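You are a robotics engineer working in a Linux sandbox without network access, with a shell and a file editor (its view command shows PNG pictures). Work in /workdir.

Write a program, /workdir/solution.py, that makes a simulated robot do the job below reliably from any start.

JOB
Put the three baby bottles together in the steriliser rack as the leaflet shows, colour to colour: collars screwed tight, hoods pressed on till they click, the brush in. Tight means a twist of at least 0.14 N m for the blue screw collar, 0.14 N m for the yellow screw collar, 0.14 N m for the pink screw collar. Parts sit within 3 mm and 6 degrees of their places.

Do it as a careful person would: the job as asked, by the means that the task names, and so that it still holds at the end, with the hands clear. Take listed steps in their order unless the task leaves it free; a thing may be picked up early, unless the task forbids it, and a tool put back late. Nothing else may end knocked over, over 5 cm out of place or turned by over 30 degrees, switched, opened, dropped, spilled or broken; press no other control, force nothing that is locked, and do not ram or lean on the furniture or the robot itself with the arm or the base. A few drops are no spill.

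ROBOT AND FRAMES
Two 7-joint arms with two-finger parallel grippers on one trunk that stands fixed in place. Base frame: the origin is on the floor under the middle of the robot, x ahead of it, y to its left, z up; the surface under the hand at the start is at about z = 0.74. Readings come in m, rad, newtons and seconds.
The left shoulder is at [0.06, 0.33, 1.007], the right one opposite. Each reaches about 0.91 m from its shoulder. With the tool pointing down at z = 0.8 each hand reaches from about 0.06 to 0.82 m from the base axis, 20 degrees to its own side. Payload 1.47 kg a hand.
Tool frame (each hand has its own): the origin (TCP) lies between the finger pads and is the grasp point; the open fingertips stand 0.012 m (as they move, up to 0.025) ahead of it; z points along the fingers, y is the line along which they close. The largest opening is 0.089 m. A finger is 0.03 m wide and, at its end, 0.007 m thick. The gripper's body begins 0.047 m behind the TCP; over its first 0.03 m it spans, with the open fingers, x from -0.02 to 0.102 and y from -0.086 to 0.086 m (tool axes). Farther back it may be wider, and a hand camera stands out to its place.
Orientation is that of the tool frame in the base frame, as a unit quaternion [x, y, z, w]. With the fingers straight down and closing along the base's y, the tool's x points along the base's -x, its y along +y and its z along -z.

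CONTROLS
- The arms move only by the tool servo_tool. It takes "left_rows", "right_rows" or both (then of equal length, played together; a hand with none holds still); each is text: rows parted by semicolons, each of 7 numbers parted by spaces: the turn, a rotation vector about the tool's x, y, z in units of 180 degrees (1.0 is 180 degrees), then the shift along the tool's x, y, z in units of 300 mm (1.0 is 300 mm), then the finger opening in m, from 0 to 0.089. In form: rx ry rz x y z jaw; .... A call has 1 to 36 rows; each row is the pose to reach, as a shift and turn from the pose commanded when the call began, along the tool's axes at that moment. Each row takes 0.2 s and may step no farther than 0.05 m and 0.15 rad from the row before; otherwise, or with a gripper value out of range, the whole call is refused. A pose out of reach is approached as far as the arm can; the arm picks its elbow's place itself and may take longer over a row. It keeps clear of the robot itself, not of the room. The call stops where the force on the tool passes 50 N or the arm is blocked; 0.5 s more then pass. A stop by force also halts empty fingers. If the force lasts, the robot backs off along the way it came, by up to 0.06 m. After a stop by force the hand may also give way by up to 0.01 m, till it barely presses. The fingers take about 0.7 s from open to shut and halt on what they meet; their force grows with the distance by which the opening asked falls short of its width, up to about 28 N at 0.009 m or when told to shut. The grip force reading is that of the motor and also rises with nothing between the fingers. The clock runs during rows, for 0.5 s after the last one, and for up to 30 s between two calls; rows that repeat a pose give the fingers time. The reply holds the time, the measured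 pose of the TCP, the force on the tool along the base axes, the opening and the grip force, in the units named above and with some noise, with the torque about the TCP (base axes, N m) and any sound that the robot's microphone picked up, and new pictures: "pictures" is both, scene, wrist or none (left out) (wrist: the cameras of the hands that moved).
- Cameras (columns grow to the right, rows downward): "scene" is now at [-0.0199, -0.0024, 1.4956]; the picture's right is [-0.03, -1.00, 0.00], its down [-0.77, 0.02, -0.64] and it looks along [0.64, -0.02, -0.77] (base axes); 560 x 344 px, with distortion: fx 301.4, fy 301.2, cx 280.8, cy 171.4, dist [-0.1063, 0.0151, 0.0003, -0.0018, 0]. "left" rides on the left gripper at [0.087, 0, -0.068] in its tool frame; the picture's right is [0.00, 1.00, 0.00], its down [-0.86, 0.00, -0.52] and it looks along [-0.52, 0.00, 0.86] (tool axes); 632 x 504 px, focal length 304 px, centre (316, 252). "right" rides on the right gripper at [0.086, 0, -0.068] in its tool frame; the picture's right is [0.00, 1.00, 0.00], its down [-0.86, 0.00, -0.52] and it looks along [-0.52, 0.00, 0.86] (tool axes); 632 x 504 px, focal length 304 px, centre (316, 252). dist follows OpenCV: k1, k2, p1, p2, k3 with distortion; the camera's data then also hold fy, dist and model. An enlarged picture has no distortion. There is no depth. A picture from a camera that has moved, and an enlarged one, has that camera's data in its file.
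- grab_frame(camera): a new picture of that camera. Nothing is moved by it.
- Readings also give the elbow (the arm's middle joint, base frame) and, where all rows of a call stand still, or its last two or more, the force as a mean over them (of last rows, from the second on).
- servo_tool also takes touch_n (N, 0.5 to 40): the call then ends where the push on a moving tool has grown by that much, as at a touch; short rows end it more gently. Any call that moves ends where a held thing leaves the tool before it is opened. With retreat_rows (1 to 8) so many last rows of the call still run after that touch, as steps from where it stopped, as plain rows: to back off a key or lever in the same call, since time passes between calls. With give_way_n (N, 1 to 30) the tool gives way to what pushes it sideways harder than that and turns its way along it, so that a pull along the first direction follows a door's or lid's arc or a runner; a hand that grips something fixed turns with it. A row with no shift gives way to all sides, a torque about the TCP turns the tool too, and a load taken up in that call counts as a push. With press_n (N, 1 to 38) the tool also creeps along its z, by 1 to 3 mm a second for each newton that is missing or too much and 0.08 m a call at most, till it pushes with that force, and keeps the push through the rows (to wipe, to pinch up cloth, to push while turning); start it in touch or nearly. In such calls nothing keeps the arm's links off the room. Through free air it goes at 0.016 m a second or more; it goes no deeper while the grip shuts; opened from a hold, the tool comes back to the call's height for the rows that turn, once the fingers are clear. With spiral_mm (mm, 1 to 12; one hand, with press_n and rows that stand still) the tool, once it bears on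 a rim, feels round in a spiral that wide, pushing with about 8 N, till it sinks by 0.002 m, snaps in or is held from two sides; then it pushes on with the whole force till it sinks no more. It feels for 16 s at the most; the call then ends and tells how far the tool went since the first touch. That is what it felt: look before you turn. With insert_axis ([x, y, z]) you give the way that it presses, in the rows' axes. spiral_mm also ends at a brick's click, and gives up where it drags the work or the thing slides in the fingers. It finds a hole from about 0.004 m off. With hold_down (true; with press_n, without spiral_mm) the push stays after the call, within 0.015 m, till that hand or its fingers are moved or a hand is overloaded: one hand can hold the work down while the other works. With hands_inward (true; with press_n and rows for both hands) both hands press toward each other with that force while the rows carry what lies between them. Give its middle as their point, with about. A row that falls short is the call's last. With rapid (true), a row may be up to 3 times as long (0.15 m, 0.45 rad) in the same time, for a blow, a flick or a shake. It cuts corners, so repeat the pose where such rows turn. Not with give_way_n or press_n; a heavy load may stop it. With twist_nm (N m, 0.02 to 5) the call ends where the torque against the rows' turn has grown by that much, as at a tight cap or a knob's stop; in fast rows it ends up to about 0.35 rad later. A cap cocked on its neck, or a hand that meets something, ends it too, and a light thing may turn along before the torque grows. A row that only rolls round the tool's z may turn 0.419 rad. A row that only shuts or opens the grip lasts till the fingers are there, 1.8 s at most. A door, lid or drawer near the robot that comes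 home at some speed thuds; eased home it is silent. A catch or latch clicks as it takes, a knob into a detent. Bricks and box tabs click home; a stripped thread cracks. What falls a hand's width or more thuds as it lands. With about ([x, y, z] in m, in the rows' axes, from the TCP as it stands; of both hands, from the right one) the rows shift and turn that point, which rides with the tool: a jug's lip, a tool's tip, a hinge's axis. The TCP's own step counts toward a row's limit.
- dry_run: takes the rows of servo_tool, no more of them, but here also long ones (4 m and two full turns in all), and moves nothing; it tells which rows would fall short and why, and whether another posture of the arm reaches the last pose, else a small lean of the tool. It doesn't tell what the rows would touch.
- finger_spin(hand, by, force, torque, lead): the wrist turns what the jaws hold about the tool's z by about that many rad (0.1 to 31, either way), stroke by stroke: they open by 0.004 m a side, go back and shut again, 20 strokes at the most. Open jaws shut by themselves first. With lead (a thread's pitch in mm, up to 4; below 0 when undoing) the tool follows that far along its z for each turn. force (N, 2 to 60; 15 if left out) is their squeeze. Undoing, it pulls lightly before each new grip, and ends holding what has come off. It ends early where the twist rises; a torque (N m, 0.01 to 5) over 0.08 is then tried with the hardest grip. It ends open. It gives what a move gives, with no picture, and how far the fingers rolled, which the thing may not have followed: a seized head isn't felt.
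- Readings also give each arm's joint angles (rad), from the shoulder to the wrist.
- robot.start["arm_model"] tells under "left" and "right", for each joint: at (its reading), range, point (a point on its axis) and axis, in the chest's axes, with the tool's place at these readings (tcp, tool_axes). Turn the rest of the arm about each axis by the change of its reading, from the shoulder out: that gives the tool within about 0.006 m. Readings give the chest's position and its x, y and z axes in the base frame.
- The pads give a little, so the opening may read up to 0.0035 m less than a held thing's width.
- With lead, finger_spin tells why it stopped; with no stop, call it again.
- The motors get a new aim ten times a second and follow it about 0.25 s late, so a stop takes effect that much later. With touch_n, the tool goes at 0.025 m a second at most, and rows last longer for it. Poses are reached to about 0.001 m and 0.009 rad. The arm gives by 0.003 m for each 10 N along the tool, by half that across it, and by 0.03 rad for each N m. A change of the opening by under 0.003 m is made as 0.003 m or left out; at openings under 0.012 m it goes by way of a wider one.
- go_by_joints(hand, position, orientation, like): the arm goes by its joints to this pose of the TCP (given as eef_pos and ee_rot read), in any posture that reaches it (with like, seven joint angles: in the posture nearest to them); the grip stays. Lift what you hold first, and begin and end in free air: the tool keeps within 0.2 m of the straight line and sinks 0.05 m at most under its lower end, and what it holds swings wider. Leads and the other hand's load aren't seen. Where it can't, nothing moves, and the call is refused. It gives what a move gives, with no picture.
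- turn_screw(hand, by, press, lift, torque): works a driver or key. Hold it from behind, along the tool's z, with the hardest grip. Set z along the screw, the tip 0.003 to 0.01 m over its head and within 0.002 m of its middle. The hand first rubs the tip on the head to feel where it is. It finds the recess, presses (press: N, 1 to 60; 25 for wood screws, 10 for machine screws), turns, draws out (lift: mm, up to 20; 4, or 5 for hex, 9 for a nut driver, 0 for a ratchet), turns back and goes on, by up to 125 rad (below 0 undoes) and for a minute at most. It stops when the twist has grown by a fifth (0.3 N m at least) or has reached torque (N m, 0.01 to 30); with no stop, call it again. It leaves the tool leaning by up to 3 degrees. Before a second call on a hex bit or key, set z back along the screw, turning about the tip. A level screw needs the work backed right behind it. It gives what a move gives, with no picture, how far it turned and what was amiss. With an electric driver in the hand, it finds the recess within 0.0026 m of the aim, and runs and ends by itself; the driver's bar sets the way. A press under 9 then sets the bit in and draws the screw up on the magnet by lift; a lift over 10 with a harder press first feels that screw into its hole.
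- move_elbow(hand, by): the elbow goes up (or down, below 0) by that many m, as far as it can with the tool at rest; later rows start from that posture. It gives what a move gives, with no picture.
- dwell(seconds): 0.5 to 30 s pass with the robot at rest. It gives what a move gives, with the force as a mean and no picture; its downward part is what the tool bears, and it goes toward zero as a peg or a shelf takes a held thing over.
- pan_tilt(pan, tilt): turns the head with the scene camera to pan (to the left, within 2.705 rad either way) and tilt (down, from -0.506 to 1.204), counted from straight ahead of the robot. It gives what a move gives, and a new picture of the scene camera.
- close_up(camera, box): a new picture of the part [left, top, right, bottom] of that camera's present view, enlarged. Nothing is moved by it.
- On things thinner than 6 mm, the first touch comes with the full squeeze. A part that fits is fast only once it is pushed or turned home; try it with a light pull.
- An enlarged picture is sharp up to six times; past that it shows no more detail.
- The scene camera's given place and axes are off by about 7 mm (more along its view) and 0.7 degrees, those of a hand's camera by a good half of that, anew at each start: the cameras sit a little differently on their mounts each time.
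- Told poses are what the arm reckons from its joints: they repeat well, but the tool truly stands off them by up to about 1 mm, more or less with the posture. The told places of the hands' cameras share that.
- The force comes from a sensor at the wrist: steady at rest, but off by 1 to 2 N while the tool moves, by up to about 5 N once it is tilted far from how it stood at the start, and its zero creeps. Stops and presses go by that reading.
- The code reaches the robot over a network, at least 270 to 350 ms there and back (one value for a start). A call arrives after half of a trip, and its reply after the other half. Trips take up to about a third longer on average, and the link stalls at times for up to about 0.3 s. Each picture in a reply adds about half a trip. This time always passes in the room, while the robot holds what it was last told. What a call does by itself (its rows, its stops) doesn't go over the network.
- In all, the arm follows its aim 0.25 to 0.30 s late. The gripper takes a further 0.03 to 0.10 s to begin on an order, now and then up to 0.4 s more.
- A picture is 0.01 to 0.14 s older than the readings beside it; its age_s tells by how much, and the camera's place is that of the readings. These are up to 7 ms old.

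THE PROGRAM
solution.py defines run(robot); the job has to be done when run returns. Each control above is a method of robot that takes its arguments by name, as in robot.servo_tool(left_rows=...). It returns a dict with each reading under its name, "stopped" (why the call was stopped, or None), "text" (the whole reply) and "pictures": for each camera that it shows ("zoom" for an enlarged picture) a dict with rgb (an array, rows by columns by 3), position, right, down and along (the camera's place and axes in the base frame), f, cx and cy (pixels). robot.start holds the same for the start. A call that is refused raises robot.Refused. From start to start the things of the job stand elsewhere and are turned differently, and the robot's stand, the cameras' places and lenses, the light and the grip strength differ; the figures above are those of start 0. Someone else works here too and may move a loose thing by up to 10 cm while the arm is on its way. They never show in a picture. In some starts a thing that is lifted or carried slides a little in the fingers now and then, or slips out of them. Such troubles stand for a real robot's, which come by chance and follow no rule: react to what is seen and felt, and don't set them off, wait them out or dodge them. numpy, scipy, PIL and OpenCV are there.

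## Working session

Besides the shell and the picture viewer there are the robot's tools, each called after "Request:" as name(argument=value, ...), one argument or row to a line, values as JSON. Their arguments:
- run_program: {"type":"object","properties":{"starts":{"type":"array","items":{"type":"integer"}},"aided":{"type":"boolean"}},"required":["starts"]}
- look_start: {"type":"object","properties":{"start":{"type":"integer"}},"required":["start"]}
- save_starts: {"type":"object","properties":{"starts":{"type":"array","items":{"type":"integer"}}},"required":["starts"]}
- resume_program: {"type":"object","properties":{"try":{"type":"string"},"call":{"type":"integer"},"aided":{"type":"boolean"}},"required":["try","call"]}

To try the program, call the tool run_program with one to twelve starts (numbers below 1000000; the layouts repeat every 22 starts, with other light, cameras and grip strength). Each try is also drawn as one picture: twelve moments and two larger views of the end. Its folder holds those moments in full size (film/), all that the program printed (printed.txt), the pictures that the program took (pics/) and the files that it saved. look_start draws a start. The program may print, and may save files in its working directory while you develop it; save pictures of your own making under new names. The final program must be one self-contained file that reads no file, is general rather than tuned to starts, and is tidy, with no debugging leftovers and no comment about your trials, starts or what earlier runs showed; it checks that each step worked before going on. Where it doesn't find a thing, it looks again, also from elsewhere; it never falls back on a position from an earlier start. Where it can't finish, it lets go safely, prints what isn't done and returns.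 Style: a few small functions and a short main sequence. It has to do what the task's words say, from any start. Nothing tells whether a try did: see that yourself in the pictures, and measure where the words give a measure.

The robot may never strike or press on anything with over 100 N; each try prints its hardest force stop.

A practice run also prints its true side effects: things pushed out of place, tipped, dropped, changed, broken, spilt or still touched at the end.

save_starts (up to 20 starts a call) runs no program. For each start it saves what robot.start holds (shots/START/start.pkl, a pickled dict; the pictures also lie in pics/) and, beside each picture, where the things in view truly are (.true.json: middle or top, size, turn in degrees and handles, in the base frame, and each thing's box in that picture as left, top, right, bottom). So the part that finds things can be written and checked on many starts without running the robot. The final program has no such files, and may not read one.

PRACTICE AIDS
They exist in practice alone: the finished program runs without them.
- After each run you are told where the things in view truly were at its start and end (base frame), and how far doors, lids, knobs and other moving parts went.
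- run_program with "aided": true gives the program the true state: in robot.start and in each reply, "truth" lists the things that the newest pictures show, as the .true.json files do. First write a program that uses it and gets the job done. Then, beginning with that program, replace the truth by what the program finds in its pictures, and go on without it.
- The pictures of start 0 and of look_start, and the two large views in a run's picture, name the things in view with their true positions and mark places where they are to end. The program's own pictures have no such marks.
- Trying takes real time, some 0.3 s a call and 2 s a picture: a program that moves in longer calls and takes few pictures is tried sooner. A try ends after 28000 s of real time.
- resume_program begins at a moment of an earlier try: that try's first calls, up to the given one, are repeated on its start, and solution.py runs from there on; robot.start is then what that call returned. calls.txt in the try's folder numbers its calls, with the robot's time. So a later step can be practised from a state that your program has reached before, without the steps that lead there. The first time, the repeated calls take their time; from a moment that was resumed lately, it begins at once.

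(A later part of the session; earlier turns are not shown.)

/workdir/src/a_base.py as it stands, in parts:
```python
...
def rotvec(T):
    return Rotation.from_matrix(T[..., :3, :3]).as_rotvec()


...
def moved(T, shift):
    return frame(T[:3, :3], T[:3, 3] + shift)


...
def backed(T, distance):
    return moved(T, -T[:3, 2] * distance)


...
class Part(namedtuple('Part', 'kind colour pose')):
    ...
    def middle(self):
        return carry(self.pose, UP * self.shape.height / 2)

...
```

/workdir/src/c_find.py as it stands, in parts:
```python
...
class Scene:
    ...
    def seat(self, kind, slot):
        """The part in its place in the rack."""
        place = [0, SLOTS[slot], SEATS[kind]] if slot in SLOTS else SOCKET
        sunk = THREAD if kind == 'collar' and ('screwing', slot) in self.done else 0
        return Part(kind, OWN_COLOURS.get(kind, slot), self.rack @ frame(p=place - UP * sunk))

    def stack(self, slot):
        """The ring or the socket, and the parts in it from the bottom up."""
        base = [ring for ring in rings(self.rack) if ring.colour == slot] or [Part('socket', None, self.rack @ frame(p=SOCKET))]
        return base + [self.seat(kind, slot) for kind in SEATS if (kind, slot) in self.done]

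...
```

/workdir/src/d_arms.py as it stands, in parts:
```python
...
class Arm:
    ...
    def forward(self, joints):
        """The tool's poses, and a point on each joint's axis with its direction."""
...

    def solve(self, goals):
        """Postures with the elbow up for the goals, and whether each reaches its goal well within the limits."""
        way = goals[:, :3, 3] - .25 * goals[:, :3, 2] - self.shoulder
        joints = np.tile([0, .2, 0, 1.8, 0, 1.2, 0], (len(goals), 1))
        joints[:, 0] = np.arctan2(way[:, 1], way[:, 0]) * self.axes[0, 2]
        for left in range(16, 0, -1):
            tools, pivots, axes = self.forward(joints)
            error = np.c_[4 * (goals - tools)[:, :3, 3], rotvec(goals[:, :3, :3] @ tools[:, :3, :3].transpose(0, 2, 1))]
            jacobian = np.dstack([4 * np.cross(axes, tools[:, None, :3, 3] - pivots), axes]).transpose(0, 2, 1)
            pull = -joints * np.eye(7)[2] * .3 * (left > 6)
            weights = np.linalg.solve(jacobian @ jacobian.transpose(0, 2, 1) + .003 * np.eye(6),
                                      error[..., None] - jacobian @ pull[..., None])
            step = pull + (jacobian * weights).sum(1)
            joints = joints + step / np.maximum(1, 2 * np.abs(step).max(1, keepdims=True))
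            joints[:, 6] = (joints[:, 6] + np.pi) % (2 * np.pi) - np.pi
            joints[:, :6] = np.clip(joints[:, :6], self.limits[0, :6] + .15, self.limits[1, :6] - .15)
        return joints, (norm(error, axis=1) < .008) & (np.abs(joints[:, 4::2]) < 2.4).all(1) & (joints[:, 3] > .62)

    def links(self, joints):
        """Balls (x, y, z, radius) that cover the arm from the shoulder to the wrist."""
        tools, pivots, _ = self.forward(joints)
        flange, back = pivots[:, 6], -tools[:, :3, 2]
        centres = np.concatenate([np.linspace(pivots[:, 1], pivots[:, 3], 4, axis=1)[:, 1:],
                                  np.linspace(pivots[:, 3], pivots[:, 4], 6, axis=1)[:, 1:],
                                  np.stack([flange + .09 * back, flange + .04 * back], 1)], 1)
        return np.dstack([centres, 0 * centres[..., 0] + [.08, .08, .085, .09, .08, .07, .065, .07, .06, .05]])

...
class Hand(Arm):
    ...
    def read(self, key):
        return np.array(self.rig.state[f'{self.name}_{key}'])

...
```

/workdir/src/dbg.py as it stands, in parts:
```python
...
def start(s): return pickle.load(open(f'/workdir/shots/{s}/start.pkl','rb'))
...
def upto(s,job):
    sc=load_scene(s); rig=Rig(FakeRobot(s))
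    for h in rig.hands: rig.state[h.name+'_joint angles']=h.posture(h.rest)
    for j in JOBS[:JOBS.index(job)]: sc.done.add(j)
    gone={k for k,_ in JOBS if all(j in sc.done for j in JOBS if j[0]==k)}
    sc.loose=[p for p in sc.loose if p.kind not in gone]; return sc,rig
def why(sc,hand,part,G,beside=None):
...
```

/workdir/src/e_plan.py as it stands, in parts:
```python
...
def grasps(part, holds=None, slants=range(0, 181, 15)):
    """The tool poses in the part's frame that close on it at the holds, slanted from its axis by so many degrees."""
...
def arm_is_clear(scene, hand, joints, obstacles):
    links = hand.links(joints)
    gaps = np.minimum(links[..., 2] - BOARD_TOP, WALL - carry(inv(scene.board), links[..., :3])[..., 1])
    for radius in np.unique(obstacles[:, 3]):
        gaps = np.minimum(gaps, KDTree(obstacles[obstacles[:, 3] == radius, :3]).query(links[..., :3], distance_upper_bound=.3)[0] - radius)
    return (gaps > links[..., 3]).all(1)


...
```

```bash
cd /workdir; cat src/e_plan.py; cat src/dbg.py; cat src/py
```

```text
# ---------------------------------------------------------------- planning

# Where each kind can be gripped, in mm: the width there, the height on its axis, how far the fingertips pass that
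# point and how far a slanted finger keeps toward the top; then a cost for the less secure places.
HOLDS = {'brush': [(22, 92, 14, 0, 0), (16, 55, 10, 0, .3)],
         'bottle': [(55, 72, 15, 0, 0), (40, 105, 7, 0, .8), (55, 25, 12, 0, .3)],
         'vent': [(40, 60.5, 4.5, 0, 0), (17, 72.5, 5, 11, .5)],
         'teat': [(29, 14, 5, 11, 0), (11, 37, 5, 0, 1)],
         'collar': [(52, 13, 9, 0, 0), (52, 16, 6, 0, .3)],
         'hood': [(49, 15, 10, 0, 0), (49, 19, 6, 0, .3)]}
STEADYING, TURNING, PRESSING = [(55, height, 18, 0, 0) for height in (58, 66, 74)], [(52, 13, 9, 0, 0)], [(0, 43, 0, 0, 0)]
# The last stretch over which a part is twisted as it goes into its seat.
TWISTS = {'brush': .022, 'bottle': .033, 'collar': .018, 'hood': .013}
GAP, TILT, SPINS = .005, 1.85, np.arange(24) * np.pi / 12
Grasp = namedtuple('Grasp', 'pose width cost')
Way = namedtuple('Way', 'cost hand grasp tool joints')


def clearance(tools, boxes, obstacles):
    """For each tool pose, the distance from the boxes to the nearest of the balls, up to 3 cm."""
    least = np.full(len(tools), .03)
    obstacles = obstacles[norm(obstacles[:, :3] - tools[:, :3, 3].mean(0), axis=1) < .45 + np.ptp(tools[:, :3, 3], axis=0).sum() / 2]
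    local, reach = (obstacles[:, :3] - tools[:, None, :3, 3]) @ tools[:, :3, :3], obstacles[:, 3:] + .03
    i, j = np.nonzero(((local > boxes[:, 0].min(0) - reach) & (local < boxes[:, 1].max(0) + reach)).all(2))
    out = np.maximum(boxes[:, 0] - local[i, j, None], local[i, j, None] - boxes[:, 1])
    np.minimum.at(least, i, (norm(np.maximum(out, 0), axis=2) + np.minimum(out.max(2), 0)).min(1) - obstacles[j, 3])
    return least


def sweep(width, gap):
    """The space that the gripper needs to come up to a part and close on it."""
    return gripper_boxes(width, gap) - [[0, 0, .08], [0, 0, 0]]


def cloud(parts):
    return balls(np.vstack([np.zeros((0, 3))] + [part.points for part in parts]), 0)


def grasps(part, holds=None, slants=range(0, 181, 15)):
    """The tool poses in the part's frame that close on it at the holds, slanted from its axis by so many degrees."""
    found, own = [], cloud([part.at(np.eye(4))])
    for (*lengths, cost), slant, flip in itertools.product(holds or HOLDS[part.kind], slants, (0, np.pi)):
        width, height, depth, aside = np.divide(lengths, 1000)
        pose = pointing(UP * height, 0, slant) @ frame(p=[aside * np.sin(np.radians(slant)), 0, depth - fingertip(width)])
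        if (slant % 180 or not flip) and clearance(spun(pose, flip)[None], sweep(width, 0), own)[0] > -.0015:
            found.append(Grasp(spun(pose, flip), width, cost))
    return found


def surroundings(scene, things):
    """Balls that stand for the things, the leaflet, the edges of the board and the rack, and the robot's trunk."""
    rims = [carry(pose, wireframe([np.array([[*-half, -.001], [*half, 0]])], .012))
            for pose, half in ((scene.board, BOARD), (scene.rack @ frame(p=X * .022), PLATE))]
    return np.vstack([cloud(things), balls(np.vstack(rims), 0), balls(scene.leaflet, .008),
                      balls(np.linspace(UP * .7, UP * 1.6, 10), .15)])


def room(scene, tools, boxes, obstacles):
    """The clearance of the boxes at each tool pose from the obstacles, the ground and the wall."""
    points = corners(boxes) @ tools[:, :3, :3].transpose(0, 2, 1) + tools[:, None, :3, 3]
    least = np.minimum(points[..., 2] - scene.ground(points), WALL - carry(inv(scene.board), points)[..., 1]).min(1)
    if (least > 0).any():
        least[least > 0] = np.minimum(least[least > 0], clearance(tools[least > 0], boxes, obstacles))
    return least


def arm_is_clear(scene, hand, joints, obstacles):
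    links = hand.links(joints)
    gaps = np.minimum(links[..., 2] - BOARD_TOP, WALL - carry(inv(scene.board), links[..., :3])[..., 1])
    for radius in np.unique(obstacles[:, 3]):
        gaps = np.minimum(gaps, KDTree(obstacles[obstacles[:, 3] == radius, :3]).query(links[..., :3], distance_upper_bound=.3)[0] - radius)
    return (gaps > links[..., 3]).all(1)


def ways(scene, hand, part, options, beside=None, twisting=False):
    """For each grasp and each spin about the part's axis, the way for the hand to hold the part where it is.

    Ways that are blocked or out of reach cost infinity. beside is the other arm's body, if that isn't at rest.
    """
    own, rest = scene.things(part)
    if beside is None:
        beside = hand.other.body(hand.other.rest, hand.other.posture(hand.other.rest), WIDE)
    obstacles, own = np.vstack([surroundings(scene, rest), beside]), cloud(own)
    tools = np.array([spun(part.pose, spin) for spin in SPINS]) @ np.array([grasp.pose for grasp in options])[:, None]
    rooms = np.array([room(scene, row, sweep(grasp.width, GAP), obstacles)
                      - (clearance(row, sweep(grasp.width, GAP), own) < -.001) for grasp, row in zip(options, tools)])
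    if twisting:
        rooms = np.min([np.roll(rooms, shift, 1) for shift in (-1, 0, 1)], 0)
    tilts = np.pi - lean(tools)
    costs, joints, free = np.full(rooms.shape, np.inf), np.zeros((*rooms.shape, 7)), (rooms > .001) & (tilts < TILT)
    if free.any():
        joints[free], reached = hand.solve(tools[free])
        reached &= hand.solve(np.array([moved(backed(tool, .06), UP * .07) for tool in tools[free]]))[1]
        reached &= arm_is_clear(scene, hand, joints[free], obstacles)
        costs[free] = np.where(reached, 0, np.inf)
    costs += tilts ** 2 + 2 * np.clip(1 - rooms / .012, 0, 1) ** 2 + [[grasp.cost] for grasp in options]
    costs += .08 * (joints[..., 4::2] ** 2).sum(-1) + .08 * np.abs(joints - hand.joints).max(-1) + 2 * np.maximum(1 - joints[..., 3], 0)
    return [[Way(cost, hand, grasp, *way) for cost, *way in zip(*row)] for grasp, *row in zip(options, costs, tools, joints)]


def cheapest(options):
    return min(options, key=lambda way: way.cost)


def plan_move(scene, hand, part, goal, options, beside=None):
    """The cheapest ways for the hand to take the part and to hold it at the goal with one and the same grasp."""
    takes = [cheapest(row) for row in ways(scene, hand, part, options, beside)]
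    takes = [take for take in takes if take.cost < np.inf]
    if not takes:
        return np.inf, None, None
    puts = map(cheapest, ways(scene, hand, goal, [take.grasp for take in takes], twisting=goal.kind in TWISTS))
    return min(((take.cost + put.cost, take, put) for take, put in zip(takes, puts)), key=lambda plan: plan[0])


def plan_handover(scene, rig, part, seat):
    """The way to take a part by its lower end, and the pose in the air where the other hand can take it over."""
    plans = []
    for giver, tilt, heading in itertools.product(rig.hands, (90, 60), (90, 120)):
        meeting = part.at(stance([.48, .06 * giver.side, 1.], np.radians(tilt), np.radians(-heading * giver.side)))
        cost, take, give = plan_move(scene, giver, part, meeting, grasps(part, slants=range(90, 181, 15)))
        if cost < np.inf:
            beside = giver.body(give.tool, give.joints, take.grasp.width)
            cost += plan_move(scene, giver.other, meeting, seat, grasps(part, slants=range(0, 61, 15)), beside)[0]
        plans.append((cost, take, meeting))
    return min(plans, key=lambda plan: plan[0])


def plan_screwing(scene, rig, slot):
    """The way to steady the bottle, the way to grip its collar with the other hand, and the angle of a stroke."""
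    bottle, collar, plans = scene.seat('bottle', slot), scene.seat('collar', slot), []
    for holder in rig.hands:
        holds = [way for row in ways(scene, holder, bottle, grasps(bottle, STEADYING, (72, 80, 88))) for way in row]
        for hold in sorted((way for way in holds if way.cost < np.inf), key=lambda way: way.cost)[:8]:
            beside = holder.body(hold.tool, hold.joints, hold.grasp.width)
            turns = ways(scene, holder.other, collar, grasps(collar, TURNING, [0]), beside)[0]
            for start, count in itertools.product(range(len(SPINS)), (3, 4, 5, 6, 7)):
                cost = hold.cost + max(turns[start - i].cost for i in range(count + 1)) + 8 / count
                plans.append((cost, hold, turns[start], SPINS[count]))
    return min(plans, key=lambda plan: plan[0], default=(np.inf, None, None, 0))
import json,pickle,time
from PIL import Image
np.set_printoptions(precision=4, suppress=True, linewidth=200)
def start(s): return pickle.load(open(f'/workdir/shots/{s}/start.pkl','rb'))
def calib(st): return {h:(find_mount(st['pictures'][h],st[h+'_grip_width']),white_balance(st['pictures'][h]['rgb'])) for h in('left','right')}
def load_log(run):
    st=start(run.split('start')[1]); C=calib(st); V={}
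    for p in pickle.load(open(f'/workdir/runs/{run}/log.pkl','rb')):
        h=p['hand']; s=p['state']
        if h!='scene': V[p['name']]=View(p,s[h+'_eef_pos'],s[h+'_grip_width'],*C[h]); V[p['name']].state=s
    for h in C: V['s'+h[0]]=View(st['pictures'][h],st[h+'_eef_pos'],st[h+'_grip_width'],*C[h])
    return V
def truth(s):
    th={}
    for c in ('scene','left','right'):
        for t in json.load(open(f'/workdir/shots/{s%22}/pics/000_{c}.true.json'))['things']: th[(t['name'],tuple(t['centre']))]=t
    return list(th.values())
KIND={'bottle':'bottle','collar':'collar','hood':'hood','tube':'vent','teat':'teat','brush':'brush','rack':'rack'}
def kc(t):
    w=t['name'].split(); k=KIND.get(w[-1],'other')
    return k,(w[0] if k in('bottle','collar','hood') else 'orange' if k=='teat' else 'teal')
def draw(view,items,k=1,gamma=0.8,crop=None):
    im=(255*np.clip(view.rgb,0,1)**gamma).astype(np.uint8); im=cv2.resize(im,None,fx=k,fy=k,interpolation=cv2.INTER_CUBIC)
    for e in edges(items,[view],.002):
        for u,f,m in zip(view.pixel(e.points),e.found,e.miss): cv2.circle(im,tuple(((u*k-.5)*16).astype(int)),16,(255,255,255) if f and abs(m)<max(1/e.scale,.0007) else (255,0,0),-1,cv2.LINE_AA,4)
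    if crop:
        c=(view.pixel(items[0].middle)*k).astype(int); im=np.pad(im,((crop,crop),(crop,crop),(0,0))); c=np.clip(c,0,view.size*k); im=im[c[1]:c[1]+2*crop,c[0]:c[0]+2*crop]
    return im
def sheet(ims,cols,name='/workdir/v.png',scale=1):
    h=max(i.shape[0] for i in ims); w=max(i.shape[1] for i in ims); M=np.zeros((h*((len(ims)+cols-1)//cols),w*cols,3),np.uint8)
    for k,i in enumerate(ims): M[h*(k//cols):h*(k//cols)+i.shape[0],w*(k%cols):w*(k%cols)+i.shape[1]]=i
    if scale!=1: M=cv2.resize(M,None,fx=scale,fy=scale,interpolation=cv2.INTER_AREA)
    Image.fromarray(M).save(name)
SURVEYS=[0,1,2,3,5,10,12,13,15,18,19,21]
class FakeRobot:
    def __init__(s,n): s.start=start(n)
def load_scene(s):
    sc=Scene(); sc.board,sc.rack,sc.leaflet,L=pickle.load(open(f'/workdir/dev/scene{s}.pkl','rb')); sc.loose=[Part(*p) for p in L]; return sc
def wtxt(sc,w,part):
    r=room(sc,w.tool[None],sweep(w.grasp.width,GAP),surroundings(sc,sc.things(part)[1]))[0]
    return f"{np.degrees(np.pi-lean(w.tool)):.0f}/{r*1000:.0f}"
def upto(s,job):
    sc=load_scene(s); rig=Rig(FakeRobot(s))
    for h in rig.hands: rig.state[h.name+'_joint angles']=h.posture(h.rest)
    for j in JOBS[:JOBS.index(job)]: sc.done.add(j)
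    gone={k for k,_ in JOBS if all(j in sc.done for j in JOBS if j[0]==k)}
    sc.loose=[p for p in sc.loose if p.kind not in gone]; return sc,rig
def why(sc,hand,part,G,beside=None):
    own,rest=sc.things(part)
    if beside is None: beside=hand.other.body(hand.other.rest,hand.other.posture(hand.other.rest),WIDE)
    obs=np.vstack([surroundings(sc,rest),beside])
    for g in G:
        tools=np.array([spun(part.pose,a)@g.pose for a in SPINS]); B=sweep(g.width,GAP)
        r=room(sc,tools,B,obs); gr=room(sc,tools,B,obs[:0]); o=clearance(tools,B,cloud(own)); q,ok=hand.solve(tools); ok2=hand.solve(np.array([moved(backed(t,.06),UP*.07) for t in tools]))[1]; ac=arm_is_clear(sc,hand,q,obs)
        txt=''.join('_' if gr[i]<.001 else 'x' if r[i]<.001 else 'o' if o[i]<-.001 else 't' if np.pi-lean(tools[i])>TILT else 'r' if not ok[i] else 'h' if not ok2[i] else 'a' if not ac[i] else str(min(9,int(r[i]*1000))) for i in range(24))
        if set(txt)!={'_'}: print(hand.name[0],f'{g.width*1000:.0f} h{g.pose[2,3]*1000:.0f} {180-np.degrees(lean(g.pose)):4.0f} {"top" if g.pose[2,0]>=0 else "bot"}',txt)
#!/bin/bash
cd /workdir; cat src/[a-z]_*.py src/dbg.py - > /tmp/run_$$.py; python3 /tmp/run_$$.py; rm /tmp/run_$$.py
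```

```bash
cd /workdir; ls dev; cat /tmp/t_plan.py; ls runs
```

```text
ba.py
base.py
dbg.py
e1.py
e2.py
e3.py
e4.py
e5.py
e6.py
fingfit.py
kin.py
mont.py
py
scene0.pkl
scene1.pkl
scene10.pkl
scene12.pkl
scene13.pkl
scene15.pkl
scene18.pkl
scene19.pkl
scene2.pkl
scene21.pkl
scene3.pkl
scene5.pkl
vis.py
for s in SS:
    sc=load_scene(s); rig=Rig(FakeRobot(s)); out=[]; t0=time.time()
    for h in rig.hands: rig.state[h.name+'_joint angles']=h.posture(h.rest)
    for kind,slot in JOBS:
        if kind=='screwing':
            c,hold,tn,ang=plan_screwing(sc,rig,slot)
            out.append(f'S:{c:.1f}'+(f"{hold.hand.name[0]}{wtxt(sc,hold,sc.seat('bottle',slot))},z{hold.tool[2,3]:.3f},{np.degrees(ang):.0f}" if c<np.inf else ''))
        elif kind!='pressing':
            seat=sc.seat(kind,slot); C=[p for p in sc.loose if (p.kind,p.colour)==(seat.kind,seat.colour)]
            (c,take,put),p=min([(plan_move(sc,h,p,seat,grasps(p)),p) for p in C for h in rig.hands],key=lambda x:x[0][0])
            if c<np.inf: out.append(f"{kind[:2]}:{c:.1f}{take.hand.name[0]}{take.grasp.width*1000:.0f}({wtxt(sc,take,p)} {wtxt(sc,put,seat)})")
            else:
                c,take,m=plan_handover(sc,rig,p,seat); out.append(f'{kind[:2]}:HANDOVER{c:.1f}'+(f"{take.hand.name[0]}{take.grasp.width*1000:.0f}({wtxt(sc,take,p)})" if c<np.inf else ''))
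            sc.loose=[q for q in sc.loose if q is not p]
        sc.done.add((kind,slot))
    print(s,f'{time.time()-t0:.0f}s',' '.join(out),flush=True)
003_start0
004_start0
005_start7
007_start0
007_start7
008_start0
008_start1
008_start10
008_start12
008_start13
008_start15
008_start18
008_start19
008_start2
008_start21
008_start3
008_start5
009_start7
010_start7
011_start7
012_start7
013_start7
014_start7
015_start7
016_start7
017_start7
018_start7
019_start7
020_start7
021_start7
022_start7
023_start7
024_start7
025_start7
026_start7
```

View /workdir/start0/pics/000_scene.png

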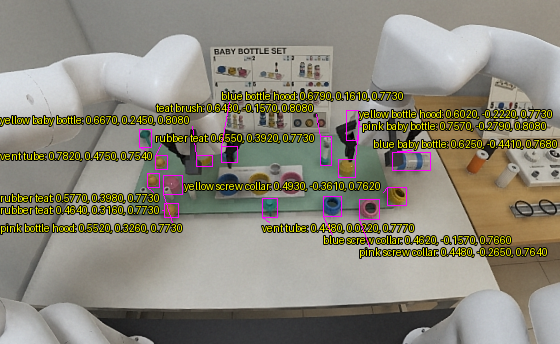

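```bash
cd /workdir; src/py <<'E'
st=start(0)
for h in ('left','right'):
    m=st['arm_model'][h]
    for k in m: print(h,k,np.array(m[k]))
print(st.keys())
E
cat dev/base.py; cat runs/016_start7/calls.txt | sed -n 55,100p | cut -c1-200
```

```text
left at [ 0.6915 -0.1972 -0.2309  2.1653 -0.0501  1.1696 -2.659 ]
left range [[-3.0543  3.0543]
 [-2.0246  2.0595]
 [-3.0543  3.0543]
 [-0.0524  3.1591]
 [-3.0543  3.0543]
 [-1.6581  3.1067]
 [-3.0543  3.0543]]
left point [[0.06   0.33   0.    ]
 [0.06   0.33   0.    ]
 [0.0158 0.3666 0.2873]
 [0.062  0.3439 0.2973]
 [0.3696 0.1865 0.2346]
 [0.3696 0.1865 0.2346]
 [0.4369 0.1512 0.1375]]
left axis [[ 0.      0.     -1.    ]
 [ 0.6377  0.7703  0.    ]
 [ 0.1509 -0.1249 -0.9806]
 [ 0.4479  0.893  -0.0448]
 [-0.8146  0.4283  0.3912]
 [ 0.4658  0.8849  0.0012]
 [ 0.     -0.0014  1.    ]]
left slides [False False False False False False False]
left tcp [ 0.4369  0.1514 -0.0123]
left tool_axes [[-1.      0.002   0.    ]
 [ 0.002   1.      0.0014]
 [ 0.      0.0014 -1.    ]]
right at [ 1.3863 -0.5746 -0.8325  2.1862 -0.4213  1.3847 -2.4175]
right range [[-3.0543  3.0543]
 [-2.0246  2.0595]
 [-3.0543  3.0543]
 [-0.0524  3.1591]
 [-3.0543  3.0543]
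 [-1.6581  3.1067]
 [-3.0543  3.0543]]
right point [[ 0.06   -0.33    0.    ]
 [ 0.06   -0.33    0.    ]
 [ 0.0308 -0.4865  0.2459]
 [ 0.0744 -0.4645  0.2652]
 [ 0.3573 -0.2565  0.271 ]
 [ 0.3573 -0.2565  0.271 ]
 [ 0.4141 -0.2062  0.1739]]
right axis [[ 0.      0.      1.    ]
 [-0.983   0.1835  0.    ]
 [-0.0997 -0.5343  0.8394]
 [-0.5477  0.7338  0.402 ]
 [ 0.7359  0.6511 -0.1859]
 [-0.6627  0.7489  0.0002]
 [-0.0008 -0.0005 -1.    ]]
right slides [False False False False False False False]
right tcp [ 0.414  -0.2063  0.0241]
right tool_axes [[-1.     -0.0002  0.0008]
 [-0.0002  1.     -0.0005]
 [-0.0008 -0.0005 -1.    ]]
dict_keys(['stopped', 'text', 'clock', 'left_eef_pos', 'left_ee_rot', 'left_ft_force', 'left_moment', 'left_grip_width', 'left_finger_force', 'left_joint angles', 'left_elbow', 'right_eef_pos', 'right_ee_rot', 'right_ft_force', 'right_moment', 'right_grip_width', 'right_finger_force', 'right_joint angles', 'right_elbow', 'chest position', 'chest axes', 'head pan, tilt', 'pictures', 'arm_model'])
import numpy as np, time, pickle
from PIL import Image
from scipy.spatial.transform import Rotation as Rot
np.set_printoptions(precision=4, suppress=True, linewidth=200)
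def unit(v): v=np.asarray(v,float); return v/np.linalg.norm(v)
def frame(R,p):
    T=np.eye(4); T[:3,:3]=R; T[:3,3]=p; return T
def inv(T): return frame(T[:3,:3].T,-T[:3,:3].T@T[:3,3])
def rv(v): return Rot.from_rotvec(v).as_matrix()
DOWN=np.diag([-1.,1,-1])
def ori(yaw=0,pitch=0,roll=0):
    # yaw about base z, pitch: tool leans outward (+x) , roll about tool z ; degrees
    return rv([0,0,np.radians(yaw)])@rv([0,-np.radians(pitch),0])@DOWN@rv([0,0,np.radians(roll)])
CAMR=np.array([[0,1,0],[-0.8555,0,-0.5178],[-0.5178,0,0.8555]]).T
CAM=frame(CAMR,[0.0865,0,-0.068])
class Dev:
    def __init__(s,robot):
        s.r=robot; s.last=robot.start; s.jaw={h:0.089 for h in('left','right')}; s.log=[]; s.t0=time.time(); s.n=0; s.cmd={h:s.T(h) for h in s.jaw}
    def T(s,h): return frame(Rot.from_quat(s.last[h+'_ee_rot']).as_matrix(),s.last[h+'_eef_pos'])
    def call(s,name,**k):
        t=time.time(); r=getattr(s.r,name)(**k); s.n+=1
        if 'left_eef_pos' in r: s.last=r
        s.dt=time.time()-t
        if 'hand' in k: s.cmd[k['hand']]=s.T(k['hand'])
        return r
    def rows(s,h,goals,jaw=None,step=0.045,rstep=0.14,hold=0):
        if jaw is not None: s.jaw[h]=jaw
        T0=s.cmd[h]; out=[]; A=T0
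        for G in goals:
            w=Rot.from_matrix(A[:3,:3].T@G[:3,:3]).as_rotvec(); d=G[:3,3]-A[:3,3]
            n=int(max(1,np.ceil(max(np.linalg.norm(d)/step,np.linalg.norm(w)/rstep))))
            for i in range(1,n+1): out.append(frame(A[:3,:3]@rv(w*i/n),A[:3,3]+d*i/n))
            A=G
        return out+[A]*hold
    def text(s,h,L):
        T0=s.cmd[h]
        return ';'.join(' '.join('%.6f'%v for v in [*Rot.from_matrix((inv(T0)@P)[:3,:3]).as_rotvec()/np.pi,*(inv(T0)@P)[:3,3]/0.3,s.jaw[h]]) for P in L)
    def move(s,h,*goals,jaw=None,step=0.045,rstep=0.14,hold=0,quiet=False,**k):
        L=s.rows(h,goals,jaw,step,rstep,hold)
        while L:
            n=len(L) if len(L)<=36 and Rot.from_matrix((inv(s.T(h))@L[-1])[:3,:3]).magnitude()<3 else 18
            r=s.call('servo_tool',**{h+'_rows':s.text(h,L[:n])},**k)
            s.cmd[h]=s.T(h) if r['stopped'] or 'press_n' in k or 'give_way_n' in k or 'reach' in r['text'] else L[n-1]; L=L[n:]
            if r['stopped']: break
        E=inv(goals[-1])@s.T(h)
        if not quiet: print(f"#{s.n} {h} t={r['clock']} real={s.dt:.1f} p={r[h+'_eef_pos']} err={np.round(E[:3,3]*1000,1)} {np.round(np.degrees(Rot.from_matrix(E[:3,:3]).as_rotvec()),2)} F={r[h+'_ft_force']} M={r[h+'_moment']} w={r[h+'_grip_width']} g={r[h+'_finger_force']} stop={bool(r['stopped'])} {s.extra(r)[:300]}")
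        return r
    def extra(s,r):
        return ' | '.join(l for l in r['text'].split('\n') if 'joints allow' not in l and not l.startswith(('left_','right_','clock','chest','head')))
    def shot(s,h,name,box=None):
        r=s.call('close_up',camera=h,box=[int(b) for b in box]) if box is not None else s.call('grab_frame',camera=h)
        p=dict(r['pictures']['zoom' if box is not None else h]); p['name']=name; p['hand']=h
        p['state']={k:v for k,v in s.last.items() if k not in('pictures','text')}
        p['truth']=r.get('truth')
        s.log.append(p); Image.fromarray(p['rgb']).save(name+'.png'); return p
    def done(s):
        pickle.dump(s.log,open('log.pkl','wb')); print('real',time.time()-s.t0)
    def look(s,h,target,R,dist,**k):
        C=frame(R,[0,0,0])@CAM
        p=np.array(target)-C[:3,2]*dist-C[:3,3]
        return s.move(h,frame(R,p),**k)
    def zoomat(s,h,name,P,size):
        C=s.T(h)@CAM; q=(inv(C)@np.r_[P,1])[:3]; u=316+304*q[0]/q[2]; v=252+304*q[1]/q[2]; a=size/2*304/q[2]
        return s.shot(h,name,[max(0,u-a*1.254),max(0,v-a),min(632,u+a*1.254),min(504,v+a)])
55 99.2 s servo_tool
56 100.5 s servo_tool
57 105.2 s go_by_joints
58 106.7 s servo_tool
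59 108.8 s servo_tool
60 110.5 s servo_tool
61 110.9 s grab_frame
62 111.5 s grab_frame
63 112.2 s grab_frame
64 114.3 s servo_tool
65 115.5 s servo_tool
66 117.2 s servo_tool
67 119.0 s servo_tool
68 121.9 s servo_tool
69 123.2 s servo_tool
70 124.8 s servo_tool
71 126.6 s servo_tool
72 129.5 s servo_tool
73 130.7 s servo_tool
74 132.4 s servo_tool
75 134.1 s servo_tool
76 137.4 s servo_tool
77 138.6 s servo_tool
78 140.3 s servo_tool
79 142.1 s servo_tool
80 144.9 s servo_tool
81 146.2 s servo_tool
82 147.8 s servo_tool
83 149.6 s servo_tool
84 152.5 s servo_tool
85 153.7 s servo_tool
86 155.4 s servo_tool
87 157.4 s servo_tool
88 160.2 s servo_tool
89 161.5 s servo_tool
90 163.2 s servo_tool
91 164.9 s servo_tool
92 167.8 s servo_tool
93 169.2 s servo_tool
94 170.7 s servo_tool
95 172.1 s servo_tool
96 173.6 s servo_tool
97 175.0 s servo_tool
98 176.5 s servo_tool
```

```bash
cd /workdir; cat runs/016_start7/printed.txt | cut -c1-330 | head -30; cat dev/e4.py | head -80
```

```text
#1 left t=100.5 real=4.8 p=[0.5236, 0.3252, 1.0819] err=[0. 0. 0.] [0. 0. 0.] F=[-0.1, 0.2, 0.2] M=[0.0, -0.07, 0.01] w=0.068 g=0.1 stop=False 
#2 goj left t=105.2 dt=4.7 real=20.6 err=[-0.3 -0.1  0.2] [ 0.01 -0.12 -0.03] dq=[ 0.0155 -0.0011 -0.0172  0.0012 -0.0003  0.007   0.0085] e=0.0000 None 
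[0.902, 0.658, -0.026, 2.717, 0.719, -1.525, 0.169] [0.1981, 0.157, 1.2071]
#3 left t=106.7 real=5.9 p=[0.5106, 0.1078, 0.8249] err=[-0.1 -0.4  0.5] [0.02 0.03 0.14] F=[-0.4, -0.1, 0.2] M=[-0.03, -0.04, 0.06] w=0.068 g=0.0 stop=False 
#4 left t=108.8 real=7.2 p=[0.5389, 0.1038, 0.8189] err=[ 0.  -0.4 -0.3] [ 0.09 -0.13  0.04] F=[-0.2, 0.0, -0.1] M=[-0.04, -0.07, 0.02] w=0.068 g=0.1 stop=False 
#5 left t=110.5 real=6.5 p=[0.5389, 0.103, 0.8193] err=[ 0.4  0.4 -0.3] [-0.15  0.04 -0.01] F=[-1.8, -0.9, -0.1] M=[-0.07, -0.07, 0.01] w=0.0544 g=28.0 stop=False 
      [('bottle', [0.544, 0.103, 0.816], 31.0, 0), ('collar', [0.544, 0.103, 0.88], 84.0, 0)]
#9 roll 0.6 t=114.3 real=12.4 p=[0.5432, 0.1032, 0.8907] q7=1.33 F=[0.2, 0.1, -0.3] M=[0.02, 0.0, 0.04] w=0.0529 
      [('bottle', [0.544, 0.103, 0.816], 31.0, 0), ('collar', [0.544, 0.103, 0.88], 50.0, 0), ('rack', [0.566, 0.103, 0.77], -90.0, 0)]
#10 roll 0 t=115.5 real=4.4 p=[0.5432, 0.1031, 0.8907] q7=1.33 F=[0.1, -0.1, 0.0] M=[0.02, 0.01, 0.0] w=0.0616 
#11 roll -1.3 t=117.2 real=8.5 p=[0.5426, 0.1034, 0.8913] q7=0.113 F=[0.0, 0.1, 0.2] M=[-0.03, -0.02, 0.0] w=0.0616 
#12 roll 0 t=119.0 real=5.3 p=[0.5428, 0.1029, 0.8909] q7=0.117 F=[0.1, 0.0, -0.1] M=[-0.01, 0.0, 0.01] w=0.0529 
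#13 roll 1.3 t=121.9 real=15.9 p=[0.5429, 0.1033, 0.8904] q7=1.33 F=[0.5, 0.8, 0.6] M=[0.0, 0.0, 0.03] w=0.0529 
      [('bottle', [0.544, 0.103, 0.816], 31.0, 0), ('collar', [0.544, 0.103, 0.879], -24.0, 0), ('rack', [0.566, 0.103, 0.77], -90.0, 0)]
#14 roll 0 t=123.2 real=6.2 p=[0.5426, 0.1029, 0.8901] q7=1.33 F=[0.0, -0.1, 0.0] M=[0.01, 0.0, 0.0] w=0.0619 
#15 roll -1.3 t=124.8 real=5.7 p=[0.543, 0.1025, 0.8903] q7=0.117 F=[0.1, 0.1, 0.1] M=[-0.02, 0.02, -0.01] w=0.0619 
#16 roll 0 t=126.6 real=6.0 p=[0.5432, 0.1032, 0.8906] q7=0.117 F=[0.3, -0.1, 0.0] M=[0.01, 0.03, 0.0] w=0.0526 
#17 roll 1.3 t=129.5 real=10.5 p=[0.5432, 0.1031, 0.8898] q7=1.33 F=[0.4, 0.7, 1.9] M=[0.01, 0.02, 0.01] w=0.0526 
      [('bottle', [0.544, 0.103, 0.816], 31.0, 0), ('collar', [0.544, 0.103, 0.878], -99.0, 0), ('rack', [0.566, 0.103, 0.77], -90.0, 0)]
#18 roll 0 t=130.7 real=5.7 p=[0.5429, 0.1028, 0.8893] q7=1.33 F=[-0.1, -0.1, -0.1] M=[0.01, -0.03, 0.01] w=0.0616 
#19 roll -1.3 t=132.4 real=9.0 p=[0.5429, 0.1026, 0.8897] q7=0.113 F=[0.0, -0.1, 0.0] M=[0.02, 0.0, 0.0] w=0.0616 
#20 roll 0 t=134.1 real=7.1 p=[0.5431, 0.1028, 0.8894] q7=0.115 F=[0.1, -0.1, 0.0] M=[0.01, 0.0, 0.01] w=0.0526 
#21 roll 1.3 t=137.4 real=12.8 p=[0.5428, 0.1032, 0.8891] q7=1.328 F=[0.5, 1.0, 0.0] M=[0.0, -0.01, 0.03] w=0.0526 
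      [('bottle', [0.544, 0.103, 0.816], 31.0, 0), ('collar', [0.544, 0.103, 0.878], -173.0, 0), ('rack', [0.566, 0.103, 0.77], -90.0, 0)]
#22 roll 0 t=138.6 real=4.7 p=[0.5429, 0.1027, 0.8889] q7=1.326 F=[0.0, 0.0, -0.1] M=[0.0, 0.0, 0.02] w=0.0616 
#23 roll -1.3 t=140.3 real=5.7 p=[0.5427, 0.1031, 0.8888] q7=0.115 F=[0.1, -0.2, 0.1] M=[0.03, 0.01, 0.0] w=0.0616 
#24 roll 0 t=142.1 real=8.4 p=[0.5429, 0.1029, 0.8893] q7=0.119 F=[0.1, -0.2, 0.1] M=[0.04, 0.01, 0.0] w=0.0529 
#25 roll 1.3 t=144.9 real=16.2 p=[0.5427, 0.1032, 0.8887] q7=1.328 F=[0.5, 1.2, 0.2] M=[0.01, -0.02, 0.0] w=0.0529 
      [('bottle', [0.544, 0.103, 0.816], 31.0, 0), ('collar', [0.544, 0.102, 0.877], 113.0, 0), ('rack', [0.566, 0.103, 0.77], -90.0, 0)]
#26 roll 0 t=146.2 real=6.9 p=[0.5429, 0.1028, 0.8886] q7=1.328 F=[0.0, -0.1, 0.0] M=[0.02, 0.0, 0.0] w=0.0619 
def both(d,GL,GR,name):
    L=d.rows('left',[GL]); R=d.rows('right',[GR]); n=max(len(L),len(R))+1
    L+=[GL]*(n-len(L)); R+=[GR]*(n-len(R))
    r=d.call('servo_tool',left_rows=d.text('left',L),right_rows=d.text('right',R),pictures='wrist')
    if r['stopped'] or 'reach' in r['text']: print(name,r['stopped'],d.extra(r))
    for h in('left','right'):
        p=dict(r['pictures'][h]); p['name']=name+h[0]; p['hand']=h; p['state']={k:v for k,v in r.items() if k not in('pictures','text')}; d.log.append(p)
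    return r
def run(robot):
    d=mk(robot)
    both(d,frame(ori(90),[0.55,0.24,1.03]),frame(ori(-90),[0.55,-0.14,1.03]),'a')
    both(d,frame(ori(0,30,-179),[0.62,0.45,1.0]),frame(ori(0,30,179),[0.58,-0.06,1.0]),'b')
    both(d,frame(ori(0,30,180),[0.60,0.18,1.0]),frame(ori(0,30,180),[0.63,-0.34,1.0]),'c')
    r=both(d,frame(ori(0,10,180),[0.46,0.36,1.0]),frame(ori(0,10,180),[0.46,-0.24,1.0]),'d')
    pickle.dump(d.log,open('log.pkl','wb')); print(r['left_joint angles'],r['right_joint angles'],time.time()-d.t0)
```

```bash
cd /workdir; python3 - <<'E'
import re
p='src/d_arms.py'; s=open(p).read()
a=s.index('    def solve(self, goals):'); b=s.index('    def links(self')
s=s[:a]+'''    def approach(self, goals, wrist):
        """Postures with the elbow up, sought from this bend of the wrist, and whether each reaches its goal."""
        way = goals[:, :3, 3] - .25 * goals[:, :3, 2] - self.shoulder
        joints, free = np.tile([0, .3, 0, 2, 0, wrist, 0], (len(goals), 1)), np.ones((len(goals), 7), bool)
        joints[:, 0] = np.arctan2(way[:, 1], way[:, 0]) * self.axes[0, 2]
        for left in range(18, 0, -1):
            tools, pivots, axes = self.forward(joints)
            error = np.c_[4 * (goals - tools)[:, :3, 3], rotvec(goals[:, :3, :3] @ tools[:, :3, :3].transpose(0, 2, 1))]
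            slopes = np.dstack([4 * np.cross(axes, tools[:, None, :3, 3] - pivots), axes]) * free[..., None]
            pull = -joints * np.eye(7)[2] * .3 * (left > 8)
            weights = np.linalg.solve(slopes.transpose(0, 2, 1) @ slopes + .003 * np.eye(6),
                                      (error - (slopes * pull[..., None]).sum(1))[..., None])
            step = pull + (slopes @ weights)[..., 0]
            joints = joints + step / np.maximum(1, 2 * np.abs(step).max(1, keepdims=True))
            joints[:, 6] = (joints[:, 6] + np.pi) % (2 * np.pi) - np.pi
            within = np.clip(joints[:, :6], self.limits[0, :6] + .13, self.limits[1, :6] - .13)
            free[:, :6] &= (within == joints[:, :6]) | (left > 8)
            joints[:, :6] = within
        return joints, (norm(error, axis=1) < .008) & (np.abs(joints[:, 4::2]) < 2.4).all(1) & (joints[:, 3] > .62)

    def solve(self, goals):
        """The easiest posture for each goal and its strain, which is infinite where the goal is out of reach."""
        joints, reached = (np.stack(pair) for pair in zip(self.approach(goals, 1.2), self.approach(goals, -1.2)))
        strain = joints ** 2 @ [0, 0, .3, 0, .08, 0, .08] + 2 * np.maximum(1 - joints[..., 3], 0) + .2 * (joints[..., 5] < 0)
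        strain[~reached] = np.inf
        return joints[strain.argmin(0), np.arange(len(goals))], strain.min(0)

'''+s[b:]
open(p,'w').write(s)

p='src/e_plan.py'; s=open(p).read()
s=s.replace('''        joints[free], reached = hand.solve(tools[free])
        reached &= hand.solve(np.array([moved(backed(tool, .06), UP * .07) for tool in tools[free]]))[1]
        reached &= arm_is_clear(scene, hand, joints[free], obstacles)
        costs[free] = np.where(reached, 0, np.inf)
''','''        joints[free], strain = hand.solve(tools[free])
        strain = np.maximum(strain, hand.solve(np.array([hover(tool) for tool in tools[free]]))[1])
        costs[free] = np.where(arm_is_clear(scene, hand, joints[free], obstacles), strain, np.inf)
''')
s=s.replace('''    costs += .08 * (joints[..., 4::2] ** 2).sum(-1) + .08 * np.abs(joints - hand.joints).max(-1) + 2 * np.maximum(1 - joints[..., 3], 0)
''','''    costs += .08 * np.abs(joints - hand.joints).max(-1)
''')
s=s.replace('''def cloud(parts):''','''def hover(tool):
    return moved(backed(tool, .08), UP * .04)


def cloud(parts):''')
open(p,'w').write(s)
p='src/dbg.py'; s=open(p).read()
s=s.replace("q,ok=hand.solve(tools); ok2=hand.solve(np.array([moved(backed(t,.06),UP*.07) for t in tools]))[1];","q,ok=hand.solve(tools); ok=ok<np.inf; ok2=hand.solve(np.array([hover(t) for t in tools]))[1]<np.inf;")
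open(p,'w').write(s)
E
src/py <<'E'
sc,rig=upto(2,('screwing','yellow'))
print(sc.rack[:3,3],[ (p.name,p.middle.round(3)) for p in sc.loose])
for slot in SLOTS:
    b=sc.seat('bottle',slot); print(slot)
    for h in rig.hands: why(sc,h,b,grasps(b,[(55,66,14,0,0)],(72,80,88)))
E
```

```text
[0.5426 0.0036 0.76  ] [('blue hood', array([0.722, 0.093, 0.774])), ('pink hood', array([0.789, 0.356, 0.771])), ('yellow hood', array([ 0.443, -0.364,  0.769]))]
pink
l 55 h68   72 top aaaarrrrrrxxxxxxxxxxxxxx
l 55 h68   72 bot aa_____________________x
l 55 h67   80 top aaaarrrrrrxxxxxxxxxxxxxx
l 55 h66   88 top aarhrrrrrrxxxxxxxxxxxxxx
r 55 h68   72 top 9999aa9hrhxxxxxxxxxxxxxx
r 55 h68   72 bot 3r_____________________x
r 55 h67   80 top aaaaaaahrhxxxxxxxxxxxxxx
r 55 h66   88 top aaaaaaarrhxxxxxxxxxxxxxx
yellow
l 55 h68   72 top axxxxxxxxxxxxxxxxxxxxxxx
l 55 h68   72 bot 3x_____________________x
l 55 h67   80 top axxxxxxxxxxxxxxxxxxxxxxx
l 55 h66   88 top axxxxxxxxxxxxxxxxxxxxxxx
r 55 h68   72 top axxxxxxxxxxxxxxxxxxxxxxx
r 55 h68   72 bot 3x_____________________x
r 55 h67   80 top axxxxxxxxxxxxxxxxxxxxxxx
r 55 h66   88 top axxxxxxxxxxxxxxxxxxxxxxx
blue
l 55 h68   72 top 9xxxxxxxxxxxrrrhrh6a3999
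l 55 h68   72 bot 3x_____________________r
l 55 h67   80 top axxxxxxxxxxxrrrhrhaxxaaa
l 55 h66   88 top axxxxxxxxxxxxxrhrxxxxxaa
r 55 h68   72 top axxxxxxxxxxxrrrrrrrrraaa
r 55 h68   72 bot ax_____________________a
r 55 h67   80 top axxxxxxxxxxxrrrrrrrxxaaa
r 55 h66   88 top axxxxxxxxxxxxxrrrxxxxxra
```

```bash
cd /workdir; src/py <<'E'
sc,rig=upto(2,('screwing','yellow'))
b=sc.seat('bottle','yellow')
for h in rig.hands:
  for g in grasps(b,[(55,66,14,0,0)],(80,))[:1]:
    T=b.pose@g.pose; q,s=h.solve(T[None]); L=h.links(q)[0]; print(h.name,q,s); 
    print(np.c_[L,norm(L[:,:2],axis=1)-L[:,3],L[:,2]-BOARD_TOP-L[:,3]])
h=rig.hands[0]
L=h.links(np.array([[0.90,0.66,-0.03,2.72,0.72,-1.525,0.17]]))[0]; print(np.c_[L,norm(L[:,:2],axis=1)-L[:,3],L[:,2]-BOARD_TOP-L[:,3]])
E
```

```text
left [[ 0.9832  0.9926  0.0114  2.0001  1.0169 -1.3243 -0.1336]] [0.2842]
[[ 0.1104  0.2539  1.0458  0.08    0.1969  0.2138]
 [ 0.1609  0.1778  1.0845  0.08    0.1598  0.2525]
 [ 0.2114  0.1017  1.1232  0.085   0.1496  0.2862]
 [ 0.2249  0.08    1.0578  0.09    0.1487  0.2158]
 [ 0.2384  0.0584  0.9924  0.08    0.1654  0.1604]
 [ 0.2518  0.0367  0.9269  0.07    0.1845  0.1049]
 [ 0.2653  0.0151  0.8615  0.065   0.2007  0.0445]
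 [ 0.2788 -0.0066  0.7961  0.07    0.2089 -0.0259]
 [ 0.2988  0.0035  0.869   0.06    0.2388  0.057 ]
 [ 0.348   0.0035  0.8604  0.05    0.2981  0.0584]]
right [[ 0.9935  1.0003  0.0117  1.9743  1.031  -1.3165 -0.1506]] [0.2869]
[[ 0.1099 -0.253   1.0451  0.08    0.1959  0.2131]
 [ 0.1598 -0.1761  1.0832  0.08    0.1578  0.2512]
 [ 0.2096 -0.0992  1.1212  0.085   0.1468  0.2842]
 [ 0.2234 -0.0764  1.0562  0.09    0.1461  0.2142]
 [ 0.2373 -0.0536  0.9912  0.08    0.1633  0.1592]
 [ 0.2512 -0.0308  0.9263  0.07    0.183   0.1043]
 [ 0.265  -0.008   0.8613  0.065   0.2001  0.0443]
 [ 0.2789  0.0148  0.7963  0.07    0.2093 -0.0257]
 [ 0.2988  0.0034  0.8691  0.06    0.2388  0.0571]
 [ 0.348   0.0034  0.8604  0.05    0.2981  0.0584]]
[[0.1061 0.2727 1.0735 0.08   0.2126 0.2415]
 [0.1524 0.2153 1.1399 0.08   0.1838 0.3079]
 [0.1986 0.1579 1.2064 0.085  0.1688 0.3694]
 [0.1989 0.1596 1.1362 0.09   0.165  0.2942]
 [0.1992 0.1612 1.066  0.08   0.1763 0.234 ]
 [0.1995 0.1629 0.9957 0.07   0.1875 0.1737]
 [0.1998 0.1645 0.9255 0.065  0.1938 0.1085]
 [0.2001 0.1662 0.8553 0.07   0.1901 0.0333]
 [0.2207 0.1501 0.927  0.06   0.2069 0.115 ]
 [0.2692 0.1437 0.9166 0.05   0.2552 0.1146]]
```

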